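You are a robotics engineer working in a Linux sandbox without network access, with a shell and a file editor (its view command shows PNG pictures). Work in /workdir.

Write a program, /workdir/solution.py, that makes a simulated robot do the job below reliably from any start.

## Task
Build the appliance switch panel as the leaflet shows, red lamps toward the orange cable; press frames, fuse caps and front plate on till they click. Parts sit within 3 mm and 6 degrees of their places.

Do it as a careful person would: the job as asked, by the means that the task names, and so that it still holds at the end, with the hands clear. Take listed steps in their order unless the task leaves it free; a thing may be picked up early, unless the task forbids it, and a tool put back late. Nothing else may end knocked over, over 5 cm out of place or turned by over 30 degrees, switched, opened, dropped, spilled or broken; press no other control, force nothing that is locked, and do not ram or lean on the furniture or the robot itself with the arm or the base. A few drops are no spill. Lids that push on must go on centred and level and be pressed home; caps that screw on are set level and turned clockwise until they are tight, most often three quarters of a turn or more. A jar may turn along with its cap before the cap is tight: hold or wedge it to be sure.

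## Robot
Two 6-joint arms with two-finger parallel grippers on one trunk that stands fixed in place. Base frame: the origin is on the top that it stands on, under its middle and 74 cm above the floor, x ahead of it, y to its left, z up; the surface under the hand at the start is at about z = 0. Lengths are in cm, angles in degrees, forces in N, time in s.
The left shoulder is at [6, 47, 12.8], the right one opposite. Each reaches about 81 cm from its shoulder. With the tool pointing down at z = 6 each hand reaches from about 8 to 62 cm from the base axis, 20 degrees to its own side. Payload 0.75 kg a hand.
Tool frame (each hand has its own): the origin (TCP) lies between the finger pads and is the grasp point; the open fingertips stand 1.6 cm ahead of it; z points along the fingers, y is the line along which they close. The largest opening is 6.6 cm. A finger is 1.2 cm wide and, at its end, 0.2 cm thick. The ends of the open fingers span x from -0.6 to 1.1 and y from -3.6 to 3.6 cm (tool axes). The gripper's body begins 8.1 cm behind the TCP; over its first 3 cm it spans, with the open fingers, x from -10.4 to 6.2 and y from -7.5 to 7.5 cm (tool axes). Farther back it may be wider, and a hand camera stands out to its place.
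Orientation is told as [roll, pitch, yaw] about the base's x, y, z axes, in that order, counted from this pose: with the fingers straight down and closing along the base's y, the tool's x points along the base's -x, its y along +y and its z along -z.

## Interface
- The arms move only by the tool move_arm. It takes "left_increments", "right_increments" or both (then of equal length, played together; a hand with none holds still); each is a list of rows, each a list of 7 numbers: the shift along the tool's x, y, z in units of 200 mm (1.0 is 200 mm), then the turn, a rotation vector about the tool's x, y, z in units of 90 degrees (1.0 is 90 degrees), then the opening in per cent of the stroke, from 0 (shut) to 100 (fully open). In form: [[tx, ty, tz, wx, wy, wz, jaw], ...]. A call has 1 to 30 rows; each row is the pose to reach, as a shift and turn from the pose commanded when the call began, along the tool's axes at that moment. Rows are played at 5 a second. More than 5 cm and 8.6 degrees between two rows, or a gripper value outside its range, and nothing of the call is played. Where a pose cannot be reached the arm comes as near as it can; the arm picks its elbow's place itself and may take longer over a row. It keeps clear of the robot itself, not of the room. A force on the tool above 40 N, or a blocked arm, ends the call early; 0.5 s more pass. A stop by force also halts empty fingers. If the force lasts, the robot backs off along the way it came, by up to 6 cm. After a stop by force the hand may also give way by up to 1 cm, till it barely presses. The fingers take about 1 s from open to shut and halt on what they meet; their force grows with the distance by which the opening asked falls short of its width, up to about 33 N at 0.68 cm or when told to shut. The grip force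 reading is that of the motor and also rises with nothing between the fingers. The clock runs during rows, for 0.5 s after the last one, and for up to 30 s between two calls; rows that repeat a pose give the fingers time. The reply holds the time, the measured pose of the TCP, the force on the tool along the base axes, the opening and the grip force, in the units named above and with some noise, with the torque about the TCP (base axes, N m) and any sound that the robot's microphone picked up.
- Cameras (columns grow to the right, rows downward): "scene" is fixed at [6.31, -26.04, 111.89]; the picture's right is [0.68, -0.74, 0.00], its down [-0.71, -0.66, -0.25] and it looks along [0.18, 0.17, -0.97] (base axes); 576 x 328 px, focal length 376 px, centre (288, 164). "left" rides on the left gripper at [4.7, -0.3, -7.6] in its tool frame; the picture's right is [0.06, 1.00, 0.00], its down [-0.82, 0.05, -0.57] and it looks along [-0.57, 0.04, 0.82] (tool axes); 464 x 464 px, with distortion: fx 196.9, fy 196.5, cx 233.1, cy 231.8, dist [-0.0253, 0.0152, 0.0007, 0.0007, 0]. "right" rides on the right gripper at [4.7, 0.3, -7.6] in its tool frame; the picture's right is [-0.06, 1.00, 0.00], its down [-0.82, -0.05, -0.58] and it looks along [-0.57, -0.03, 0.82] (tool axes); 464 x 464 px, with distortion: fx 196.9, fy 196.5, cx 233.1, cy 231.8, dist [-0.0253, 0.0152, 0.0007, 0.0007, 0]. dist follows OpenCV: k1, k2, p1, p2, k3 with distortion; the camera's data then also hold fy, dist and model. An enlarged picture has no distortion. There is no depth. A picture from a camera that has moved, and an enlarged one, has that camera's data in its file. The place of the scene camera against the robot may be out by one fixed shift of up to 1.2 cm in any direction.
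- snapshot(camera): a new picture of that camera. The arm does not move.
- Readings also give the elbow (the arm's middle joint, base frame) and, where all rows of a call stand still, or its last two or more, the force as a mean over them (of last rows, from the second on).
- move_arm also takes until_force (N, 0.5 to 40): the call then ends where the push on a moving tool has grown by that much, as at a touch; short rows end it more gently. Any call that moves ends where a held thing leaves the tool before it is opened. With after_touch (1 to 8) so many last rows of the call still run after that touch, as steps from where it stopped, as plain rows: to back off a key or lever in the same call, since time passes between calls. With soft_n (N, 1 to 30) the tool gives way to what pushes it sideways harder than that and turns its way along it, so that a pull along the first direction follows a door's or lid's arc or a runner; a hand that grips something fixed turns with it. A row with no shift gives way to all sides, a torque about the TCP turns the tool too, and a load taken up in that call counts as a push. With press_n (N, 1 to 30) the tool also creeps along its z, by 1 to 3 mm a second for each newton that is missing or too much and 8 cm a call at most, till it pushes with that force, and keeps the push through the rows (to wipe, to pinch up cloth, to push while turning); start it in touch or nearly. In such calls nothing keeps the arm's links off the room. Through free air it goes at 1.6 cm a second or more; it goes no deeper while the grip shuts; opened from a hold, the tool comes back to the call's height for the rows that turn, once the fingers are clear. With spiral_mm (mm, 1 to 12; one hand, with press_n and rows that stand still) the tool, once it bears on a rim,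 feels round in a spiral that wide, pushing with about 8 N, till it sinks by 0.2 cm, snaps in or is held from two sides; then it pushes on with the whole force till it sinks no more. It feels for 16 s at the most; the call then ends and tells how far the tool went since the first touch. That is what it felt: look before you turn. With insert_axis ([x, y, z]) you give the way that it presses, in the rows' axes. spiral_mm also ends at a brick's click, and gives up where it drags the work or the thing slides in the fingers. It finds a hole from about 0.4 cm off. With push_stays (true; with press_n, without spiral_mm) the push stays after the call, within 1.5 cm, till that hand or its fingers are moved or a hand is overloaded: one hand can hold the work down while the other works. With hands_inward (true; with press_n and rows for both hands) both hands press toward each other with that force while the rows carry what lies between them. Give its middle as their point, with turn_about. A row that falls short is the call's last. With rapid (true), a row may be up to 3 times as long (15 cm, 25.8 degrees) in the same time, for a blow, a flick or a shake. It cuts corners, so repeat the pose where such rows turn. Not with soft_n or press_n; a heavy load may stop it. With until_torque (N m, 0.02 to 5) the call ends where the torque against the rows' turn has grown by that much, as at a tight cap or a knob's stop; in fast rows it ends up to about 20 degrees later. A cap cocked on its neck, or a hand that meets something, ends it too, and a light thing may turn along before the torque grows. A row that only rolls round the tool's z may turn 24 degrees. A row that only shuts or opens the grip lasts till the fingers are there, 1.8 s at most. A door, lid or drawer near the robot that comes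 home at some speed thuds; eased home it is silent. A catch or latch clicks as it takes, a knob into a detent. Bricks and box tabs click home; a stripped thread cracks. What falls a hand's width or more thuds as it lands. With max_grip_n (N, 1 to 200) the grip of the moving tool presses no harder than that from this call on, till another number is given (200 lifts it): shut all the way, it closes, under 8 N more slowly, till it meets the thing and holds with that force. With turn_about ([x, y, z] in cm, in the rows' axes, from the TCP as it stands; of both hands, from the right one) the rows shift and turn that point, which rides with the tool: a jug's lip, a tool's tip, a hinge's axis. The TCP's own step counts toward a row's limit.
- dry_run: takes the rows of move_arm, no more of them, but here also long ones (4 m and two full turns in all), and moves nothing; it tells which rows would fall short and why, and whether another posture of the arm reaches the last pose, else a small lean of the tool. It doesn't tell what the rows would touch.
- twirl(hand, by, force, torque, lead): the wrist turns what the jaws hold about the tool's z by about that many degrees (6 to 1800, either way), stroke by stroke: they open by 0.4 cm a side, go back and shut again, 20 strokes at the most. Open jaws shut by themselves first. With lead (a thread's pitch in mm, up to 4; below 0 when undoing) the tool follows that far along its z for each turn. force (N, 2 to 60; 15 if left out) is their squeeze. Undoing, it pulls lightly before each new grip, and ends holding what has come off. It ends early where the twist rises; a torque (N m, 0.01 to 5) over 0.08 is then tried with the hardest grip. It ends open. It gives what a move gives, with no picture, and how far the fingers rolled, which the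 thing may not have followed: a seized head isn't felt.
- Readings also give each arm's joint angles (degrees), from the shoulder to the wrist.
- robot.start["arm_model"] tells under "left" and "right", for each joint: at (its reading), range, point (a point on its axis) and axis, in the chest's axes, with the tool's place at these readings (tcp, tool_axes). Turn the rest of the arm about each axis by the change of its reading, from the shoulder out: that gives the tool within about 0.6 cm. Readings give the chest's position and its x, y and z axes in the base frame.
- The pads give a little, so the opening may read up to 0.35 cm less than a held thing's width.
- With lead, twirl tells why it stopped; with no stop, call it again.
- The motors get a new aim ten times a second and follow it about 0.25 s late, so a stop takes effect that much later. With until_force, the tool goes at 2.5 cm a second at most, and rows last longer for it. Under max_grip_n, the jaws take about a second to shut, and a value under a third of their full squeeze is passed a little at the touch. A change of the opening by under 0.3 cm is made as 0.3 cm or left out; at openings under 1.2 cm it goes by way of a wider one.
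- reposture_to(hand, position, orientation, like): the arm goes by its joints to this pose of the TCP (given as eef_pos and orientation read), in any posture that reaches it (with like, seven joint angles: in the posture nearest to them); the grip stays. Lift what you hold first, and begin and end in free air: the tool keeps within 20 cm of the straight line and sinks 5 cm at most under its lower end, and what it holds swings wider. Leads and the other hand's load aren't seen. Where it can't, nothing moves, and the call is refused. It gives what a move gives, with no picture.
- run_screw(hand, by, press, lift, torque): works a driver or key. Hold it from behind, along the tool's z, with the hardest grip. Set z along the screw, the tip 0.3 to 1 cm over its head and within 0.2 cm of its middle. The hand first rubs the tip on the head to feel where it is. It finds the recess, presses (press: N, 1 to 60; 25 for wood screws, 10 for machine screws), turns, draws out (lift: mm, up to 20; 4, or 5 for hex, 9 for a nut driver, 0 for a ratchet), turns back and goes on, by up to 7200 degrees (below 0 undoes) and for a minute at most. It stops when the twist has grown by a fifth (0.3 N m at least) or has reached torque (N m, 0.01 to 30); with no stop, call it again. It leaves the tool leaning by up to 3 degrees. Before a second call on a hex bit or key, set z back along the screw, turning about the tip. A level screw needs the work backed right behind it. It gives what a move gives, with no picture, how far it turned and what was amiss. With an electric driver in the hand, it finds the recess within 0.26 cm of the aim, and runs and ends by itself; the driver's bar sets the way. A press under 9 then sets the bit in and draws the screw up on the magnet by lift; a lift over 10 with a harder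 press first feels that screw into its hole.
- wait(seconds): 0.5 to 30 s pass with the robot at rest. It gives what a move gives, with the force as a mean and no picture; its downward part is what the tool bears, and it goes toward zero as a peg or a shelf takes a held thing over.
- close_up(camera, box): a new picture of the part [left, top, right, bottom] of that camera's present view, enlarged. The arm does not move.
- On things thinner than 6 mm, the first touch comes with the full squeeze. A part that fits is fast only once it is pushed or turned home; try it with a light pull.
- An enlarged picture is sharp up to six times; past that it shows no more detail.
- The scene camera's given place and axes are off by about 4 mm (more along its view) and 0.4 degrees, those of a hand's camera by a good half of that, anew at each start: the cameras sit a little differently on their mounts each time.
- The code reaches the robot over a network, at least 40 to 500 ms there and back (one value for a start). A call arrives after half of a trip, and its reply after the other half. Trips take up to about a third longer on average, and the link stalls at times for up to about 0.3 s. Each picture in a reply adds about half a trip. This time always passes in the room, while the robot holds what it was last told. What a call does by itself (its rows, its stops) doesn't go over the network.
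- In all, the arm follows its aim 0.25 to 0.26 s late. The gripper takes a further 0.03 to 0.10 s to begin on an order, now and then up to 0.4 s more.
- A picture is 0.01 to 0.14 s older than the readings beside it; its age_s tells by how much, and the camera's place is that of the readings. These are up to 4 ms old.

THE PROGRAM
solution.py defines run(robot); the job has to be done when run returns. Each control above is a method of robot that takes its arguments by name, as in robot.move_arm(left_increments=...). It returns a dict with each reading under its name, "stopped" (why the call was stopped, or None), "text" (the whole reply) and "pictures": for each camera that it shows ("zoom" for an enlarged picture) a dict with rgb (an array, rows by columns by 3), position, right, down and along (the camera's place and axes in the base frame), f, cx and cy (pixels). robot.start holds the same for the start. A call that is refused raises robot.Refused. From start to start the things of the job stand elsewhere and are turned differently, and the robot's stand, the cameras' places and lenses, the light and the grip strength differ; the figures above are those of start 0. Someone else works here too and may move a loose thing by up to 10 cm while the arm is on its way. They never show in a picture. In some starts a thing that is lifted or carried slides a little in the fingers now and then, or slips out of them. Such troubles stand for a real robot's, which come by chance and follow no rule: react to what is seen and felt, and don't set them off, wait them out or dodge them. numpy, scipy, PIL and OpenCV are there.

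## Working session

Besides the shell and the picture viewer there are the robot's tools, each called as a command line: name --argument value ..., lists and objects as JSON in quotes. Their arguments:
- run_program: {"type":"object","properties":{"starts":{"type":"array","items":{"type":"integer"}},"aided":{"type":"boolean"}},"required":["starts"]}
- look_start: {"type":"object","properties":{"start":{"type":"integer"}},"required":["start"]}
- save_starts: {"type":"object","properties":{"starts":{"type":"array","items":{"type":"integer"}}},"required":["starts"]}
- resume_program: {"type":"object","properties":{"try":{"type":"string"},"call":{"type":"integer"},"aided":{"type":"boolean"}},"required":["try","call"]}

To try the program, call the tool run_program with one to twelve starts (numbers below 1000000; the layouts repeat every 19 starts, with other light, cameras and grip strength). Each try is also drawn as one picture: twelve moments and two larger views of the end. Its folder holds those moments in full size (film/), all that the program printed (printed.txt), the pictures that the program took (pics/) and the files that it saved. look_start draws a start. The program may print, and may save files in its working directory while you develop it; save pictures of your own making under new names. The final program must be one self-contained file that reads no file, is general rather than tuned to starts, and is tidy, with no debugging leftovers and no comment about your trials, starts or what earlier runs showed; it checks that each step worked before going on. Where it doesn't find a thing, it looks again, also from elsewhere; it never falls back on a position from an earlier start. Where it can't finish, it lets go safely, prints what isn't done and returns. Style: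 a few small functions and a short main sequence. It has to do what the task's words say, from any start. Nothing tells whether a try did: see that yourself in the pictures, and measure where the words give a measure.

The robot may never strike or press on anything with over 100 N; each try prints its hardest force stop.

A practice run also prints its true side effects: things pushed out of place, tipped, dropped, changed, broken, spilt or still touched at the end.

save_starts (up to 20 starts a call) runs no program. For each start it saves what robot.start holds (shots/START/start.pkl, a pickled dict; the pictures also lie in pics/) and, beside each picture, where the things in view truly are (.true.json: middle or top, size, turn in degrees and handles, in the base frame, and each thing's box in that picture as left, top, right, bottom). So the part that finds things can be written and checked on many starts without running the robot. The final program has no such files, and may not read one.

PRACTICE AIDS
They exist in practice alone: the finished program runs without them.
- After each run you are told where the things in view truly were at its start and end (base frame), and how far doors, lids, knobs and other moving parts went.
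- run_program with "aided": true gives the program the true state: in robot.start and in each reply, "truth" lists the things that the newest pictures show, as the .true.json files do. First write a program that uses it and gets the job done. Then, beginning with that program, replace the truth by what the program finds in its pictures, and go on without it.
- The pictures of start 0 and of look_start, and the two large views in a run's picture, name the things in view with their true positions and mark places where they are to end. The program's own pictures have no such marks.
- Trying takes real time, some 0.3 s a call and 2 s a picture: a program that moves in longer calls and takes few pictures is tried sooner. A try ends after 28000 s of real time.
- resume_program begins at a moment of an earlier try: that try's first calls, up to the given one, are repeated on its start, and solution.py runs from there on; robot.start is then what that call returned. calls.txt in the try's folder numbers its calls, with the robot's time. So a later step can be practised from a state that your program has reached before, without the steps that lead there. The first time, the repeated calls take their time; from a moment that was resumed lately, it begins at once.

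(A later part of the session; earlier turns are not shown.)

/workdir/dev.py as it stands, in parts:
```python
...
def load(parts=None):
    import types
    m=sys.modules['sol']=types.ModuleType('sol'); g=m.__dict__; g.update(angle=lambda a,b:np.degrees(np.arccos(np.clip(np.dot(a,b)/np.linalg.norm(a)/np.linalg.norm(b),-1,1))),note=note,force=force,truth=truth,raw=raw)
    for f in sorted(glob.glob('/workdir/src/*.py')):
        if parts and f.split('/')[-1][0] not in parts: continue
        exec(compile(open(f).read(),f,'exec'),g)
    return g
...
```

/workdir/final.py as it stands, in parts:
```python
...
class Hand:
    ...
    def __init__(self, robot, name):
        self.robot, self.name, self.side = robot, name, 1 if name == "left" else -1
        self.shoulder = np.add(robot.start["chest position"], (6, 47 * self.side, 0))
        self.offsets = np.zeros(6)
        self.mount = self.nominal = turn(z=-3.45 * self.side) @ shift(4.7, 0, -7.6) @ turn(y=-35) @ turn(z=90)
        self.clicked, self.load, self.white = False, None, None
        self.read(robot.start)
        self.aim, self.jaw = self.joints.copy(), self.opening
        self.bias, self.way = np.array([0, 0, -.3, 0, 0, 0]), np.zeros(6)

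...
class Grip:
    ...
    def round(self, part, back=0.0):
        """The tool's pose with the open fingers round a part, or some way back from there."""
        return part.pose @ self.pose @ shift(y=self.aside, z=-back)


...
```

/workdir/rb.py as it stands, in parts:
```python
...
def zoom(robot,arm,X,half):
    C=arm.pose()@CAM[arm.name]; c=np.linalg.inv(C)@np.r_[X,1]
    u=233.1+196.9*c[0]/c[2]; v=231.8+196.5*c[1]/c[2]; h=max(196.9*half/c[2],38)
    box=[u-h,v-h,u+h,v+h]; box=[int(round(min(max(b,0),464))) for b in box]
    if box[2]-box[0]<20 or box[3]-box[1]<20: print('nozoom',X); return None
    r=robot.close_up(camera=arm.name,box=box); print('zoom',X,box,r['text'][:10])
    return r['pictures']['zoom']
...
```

View /workdir/pics/last.png

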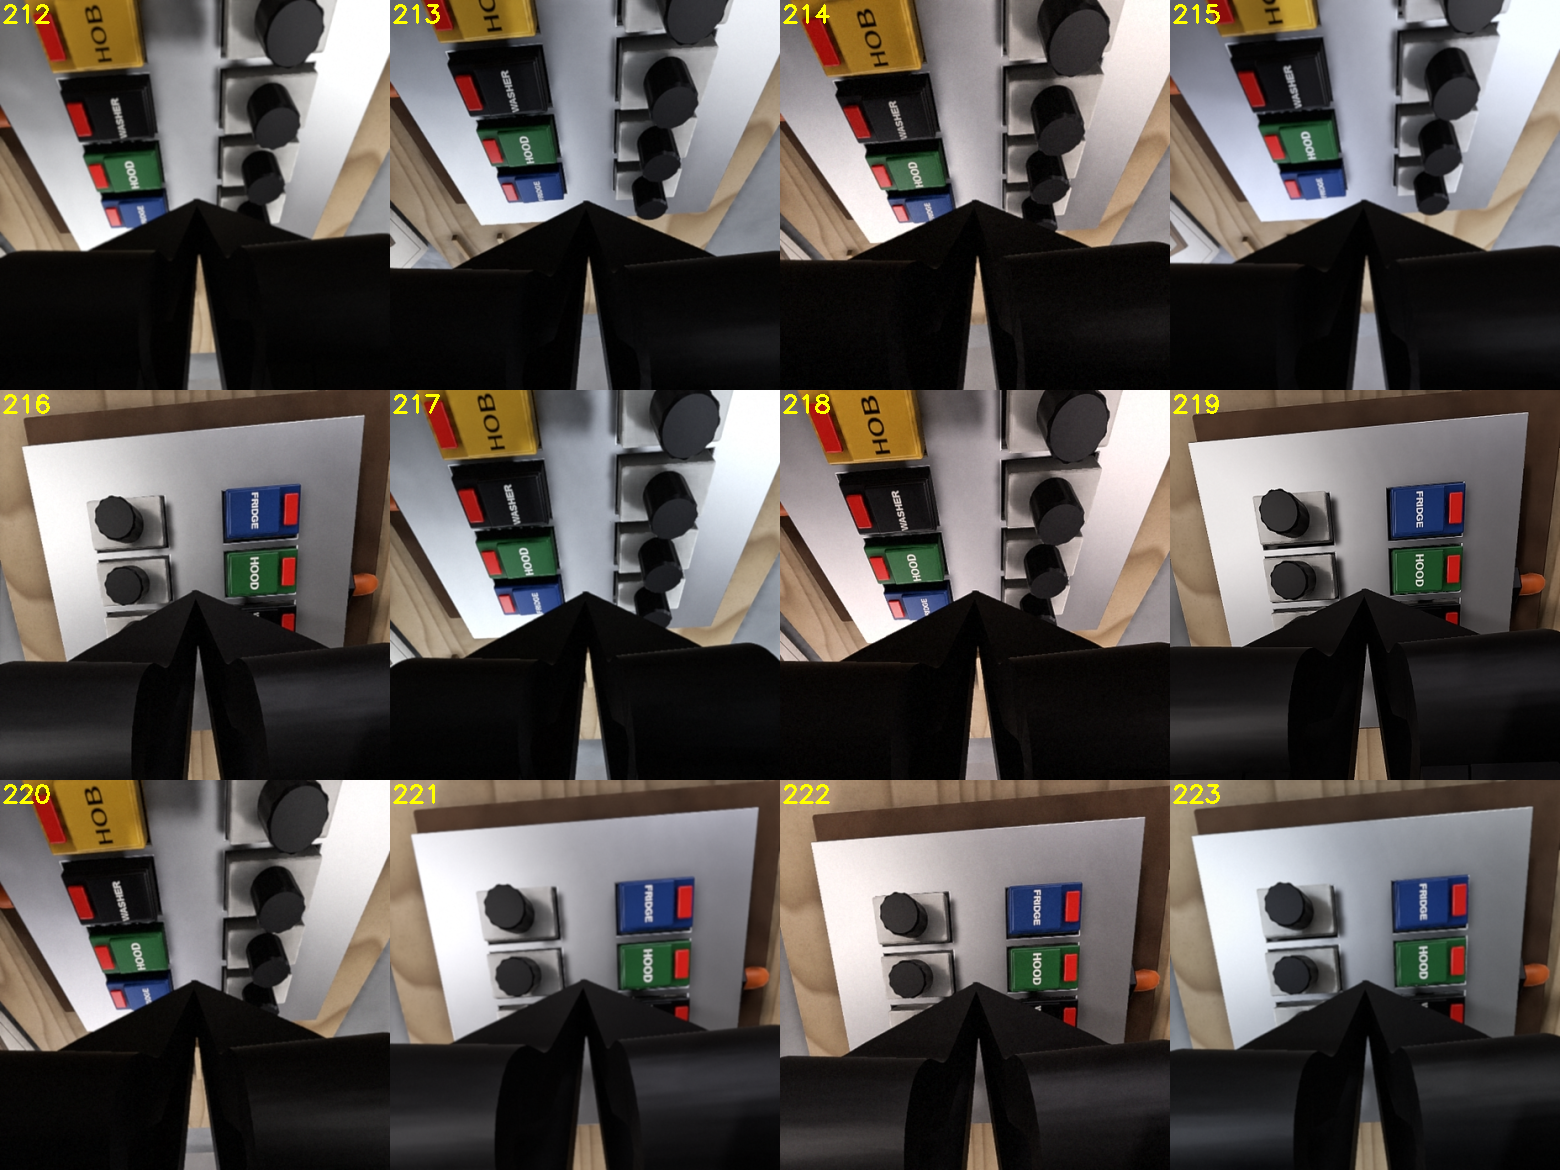

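View /workdir/runs/081_start219/film.png

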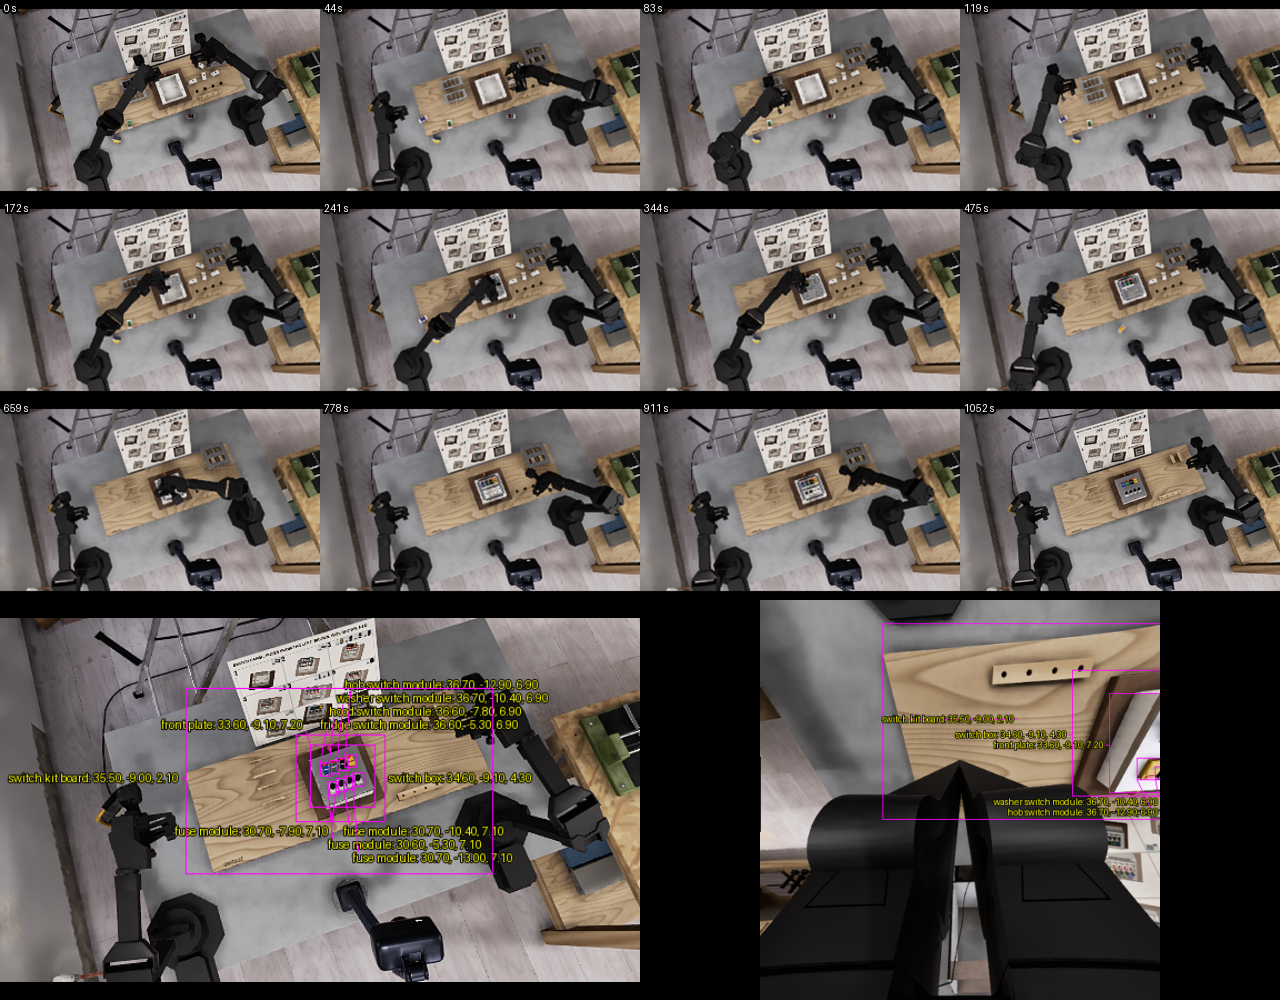

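```bash
cd /workdir; cat > /tmp/fz2.py <<'EOF'
import cv2,glob,numpy as np,sys,json
tiles=[]; last=[]
for run in sorted(glob.glob('runs/081_*')):
    fs=sorted(glob.glob(run+'/pics/*zoom.png'),key=lambda f:int(f.split('/')[-1].split('_')[0])); H=[]
    for f in fs:
        j=json.load(open(f[:-4]+'.json')); h,w=cv2.imread(f).shape[:2]
        r=np.array(j['along'])+np.array(j['right'])*(w/2-j['cx'])/j['f']+np.array(j['down'])*(h/2-j['cy'])/j['f']; p=np.array(j['position'])
        H.append((p+r*(2.5-p[2])/r[2],p))
    low=[i for i,(a,p) in enumerate(H) if p[2]<15.5 and i>len(H)*.45 and a[1]<-5]
    rack=[i for i in low if abs(H[i][0][0]-23)<1.8]
    caps=[i for i in low if i>rack[-1]+3 and 25.3<H[i][0][0]<30]
    first=caps[0]
    k=next(i for i in range(first,len(H)) if H[i][1][2]>17.5)
    row=[cv2.resize(cv2.imread(fs[i]),(260,260),interpolation=cv2.INTER_AREA) for i in (k,k+1)]
    im=np.hstack(row); cv2.putText(im,run[-3:],(2,18),0,.7,(0,255,255),2); tiles.append(im)
    groups=[i for i in rack if i+1 not in rack and i+2 not in rack]
    print(run[-3:],[round(float(H[i][0][1]),1) for i in groups])
cv2.imwrite('pics/fz.png',np.vstack([np.hstack(tiles[k:k+3]) for k in range(0,12,3)]))
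EOF
python3 /tmp/fz2.py; ls runs/081_start223/film | tail -2
```

```text
212 [-16.3, -23.7, -18.8, -27.2]
213 [-9.9, -17.8, -13.2, -20.4]
214 [-13.0, -16.6, -13.2, -19.6]
215 [-14.0, -18.3, -13.2, -21.8]
216 [-15.8, -23.3, -19.5, -26.9]
217 [-16.5, -22.7, -18.8, -25.6]
218 [-16.4, -24.8, -18.9, -28.1]
219 [-24.1, -32.5, -27.7, -35.8]
220 [-23.0, -30.0, -26.9, -34.5]
221 [-17.6, -24.6, -20.9, -26.6]
222 [-16.4, -23.8, -19.9, -27.3]
223 [-16.8, -24.2, -19.3, -26.5]
10_859s.png
11_1003s.png
```

View /workdir/pics/fz.png

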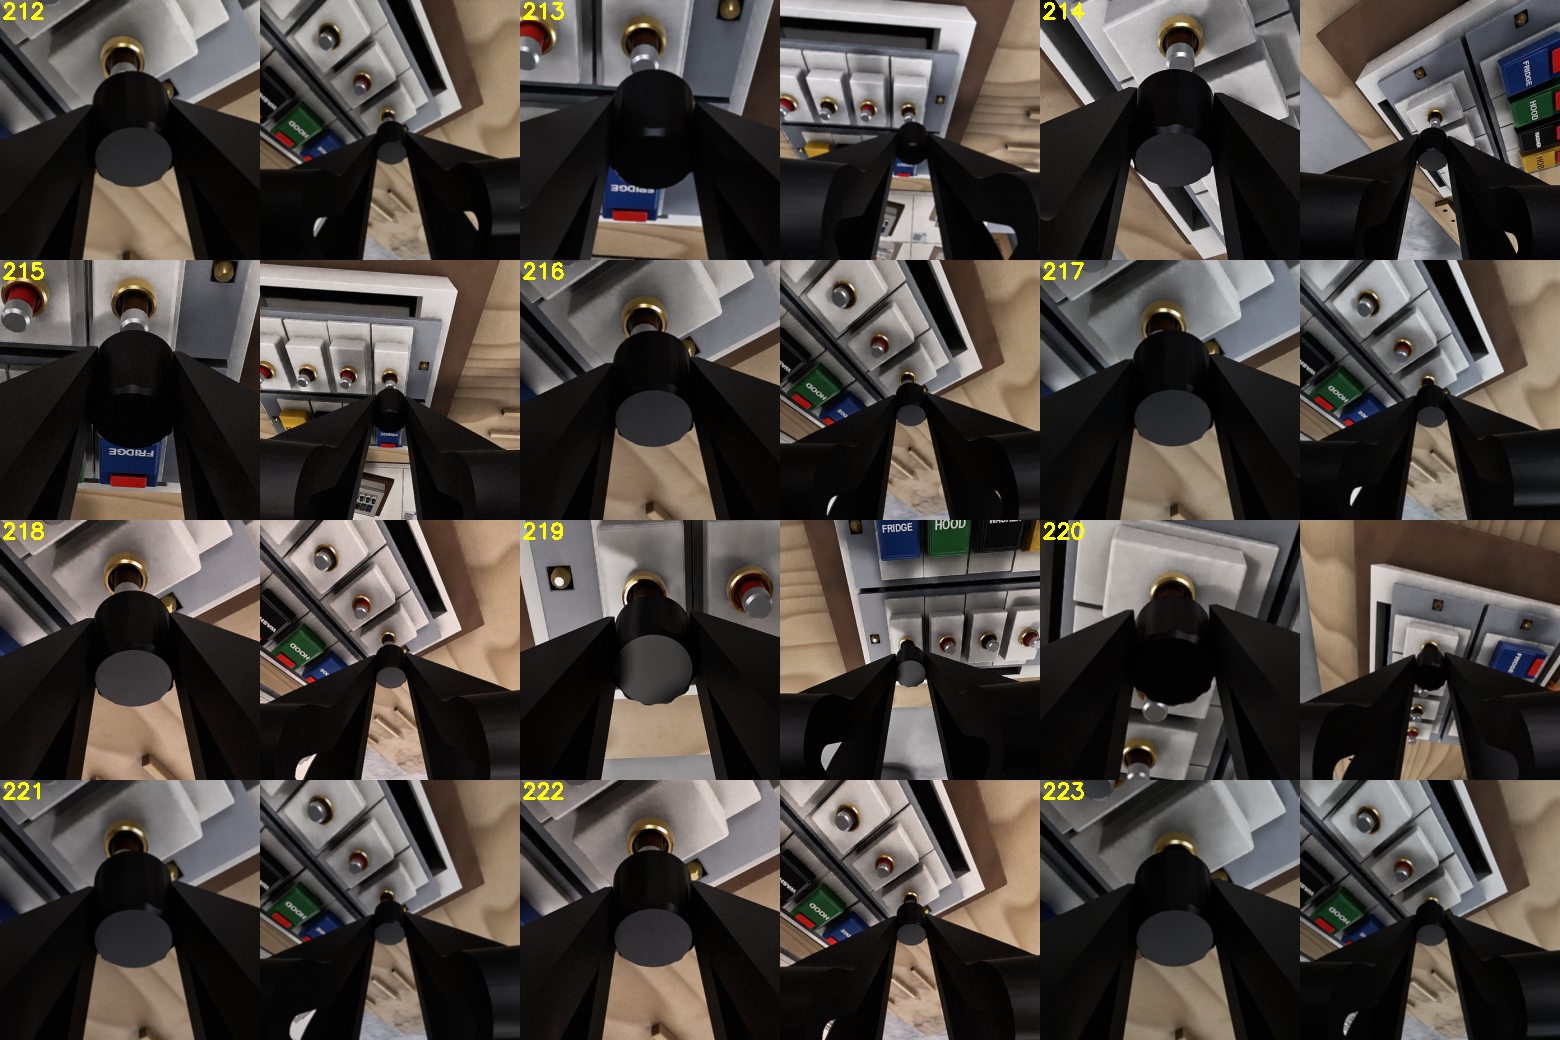

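View /workdir/runs/081_start223/film.png

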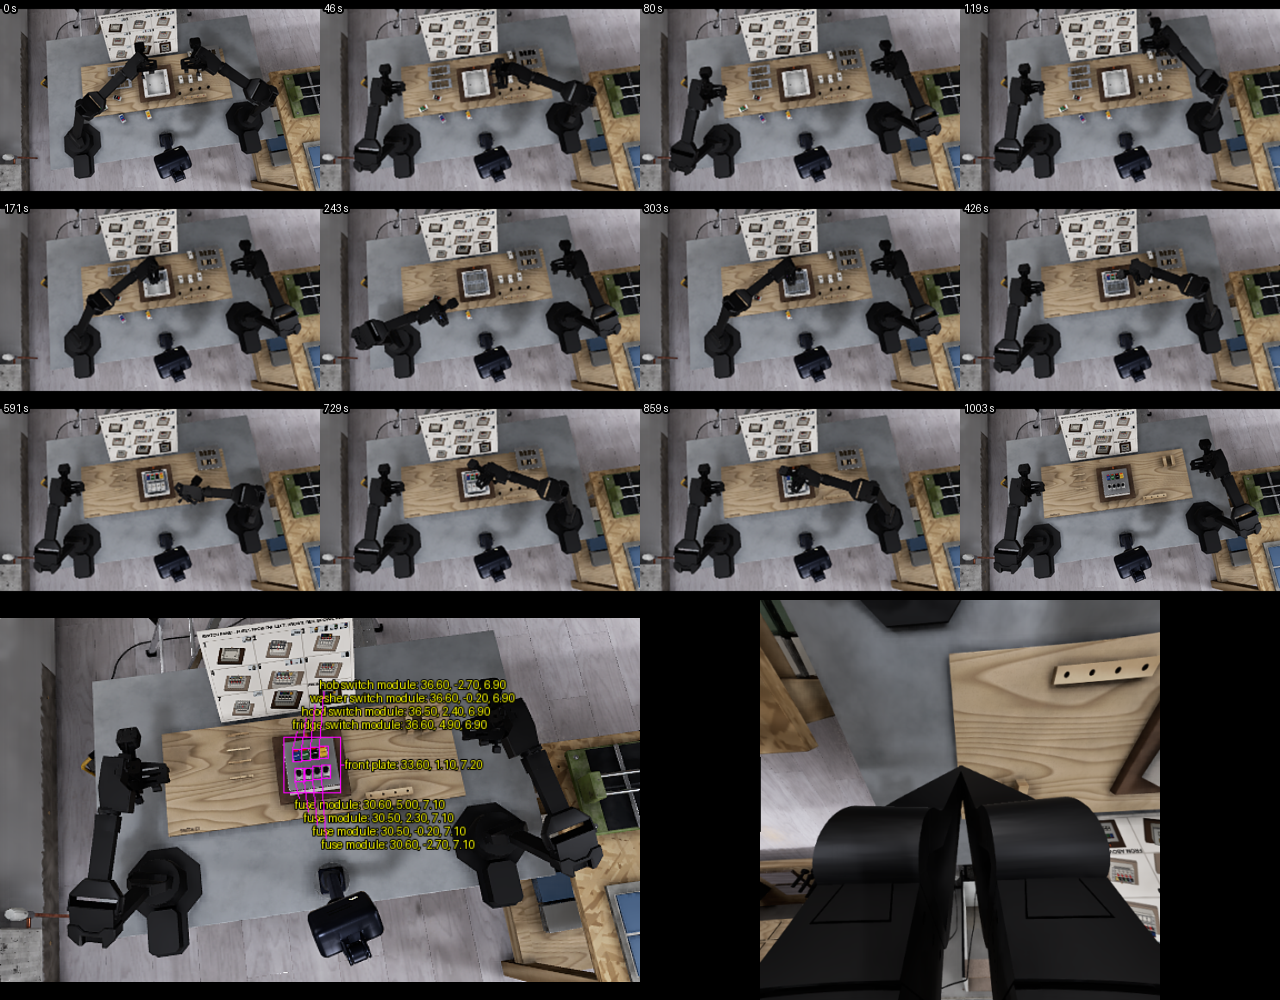

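```bash
cd /workdir && cmp solution.py old/final_081.py && echo SAME_AS_TESTED && python3 -m py_compile solution.py && echo COMPILES && wc -l solution.py && echo "--- file access / truth / leftovers:" && grep -nE "open\(|pickle|imwrite|imread|np\.load|np\.save|\.true|truth|hook|resume|TODO|debug|start [0-9]+" solution.py; echo "--- imports:"; grep -nE "^(import|from) " solution.py; echo "--- main:"; sed -n '/^def run(robot)/,$p' solution.py
```

```text
SAME_AS_TESTED
COMPILES
1646 solution.py
--- file access / truth / leftovers:
--- imports:
6:import re
7:from contextlib import suppress
9:import cv2
10:import numpy as np
11:from scipy.ndimage import distance_transform_edt
12:from scipy.optimize import least_squares
13:from scipy.spatial import ConvexHull
14:from scipy.spatial.transform import Rotation
--- main:
def run(robot):
    world, seats = World(robot), list(LEAFLET)
    try:
        get_ready(world)
        while seats:
            fill(world, seats[0])
            seats.pop(0)
        print("The panel is built.")
    except (Stuck, Mishap, robot.Refused) as trouble:
        print(f"Stopped because {trouble}. Not done:", "; ".join(seat.name for seat in seats))
        with suppress(Mishap, robot.Refused):
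            free_hand(world)
    with suppress(Mishap, robot.Refused):
        world.use(None)
```

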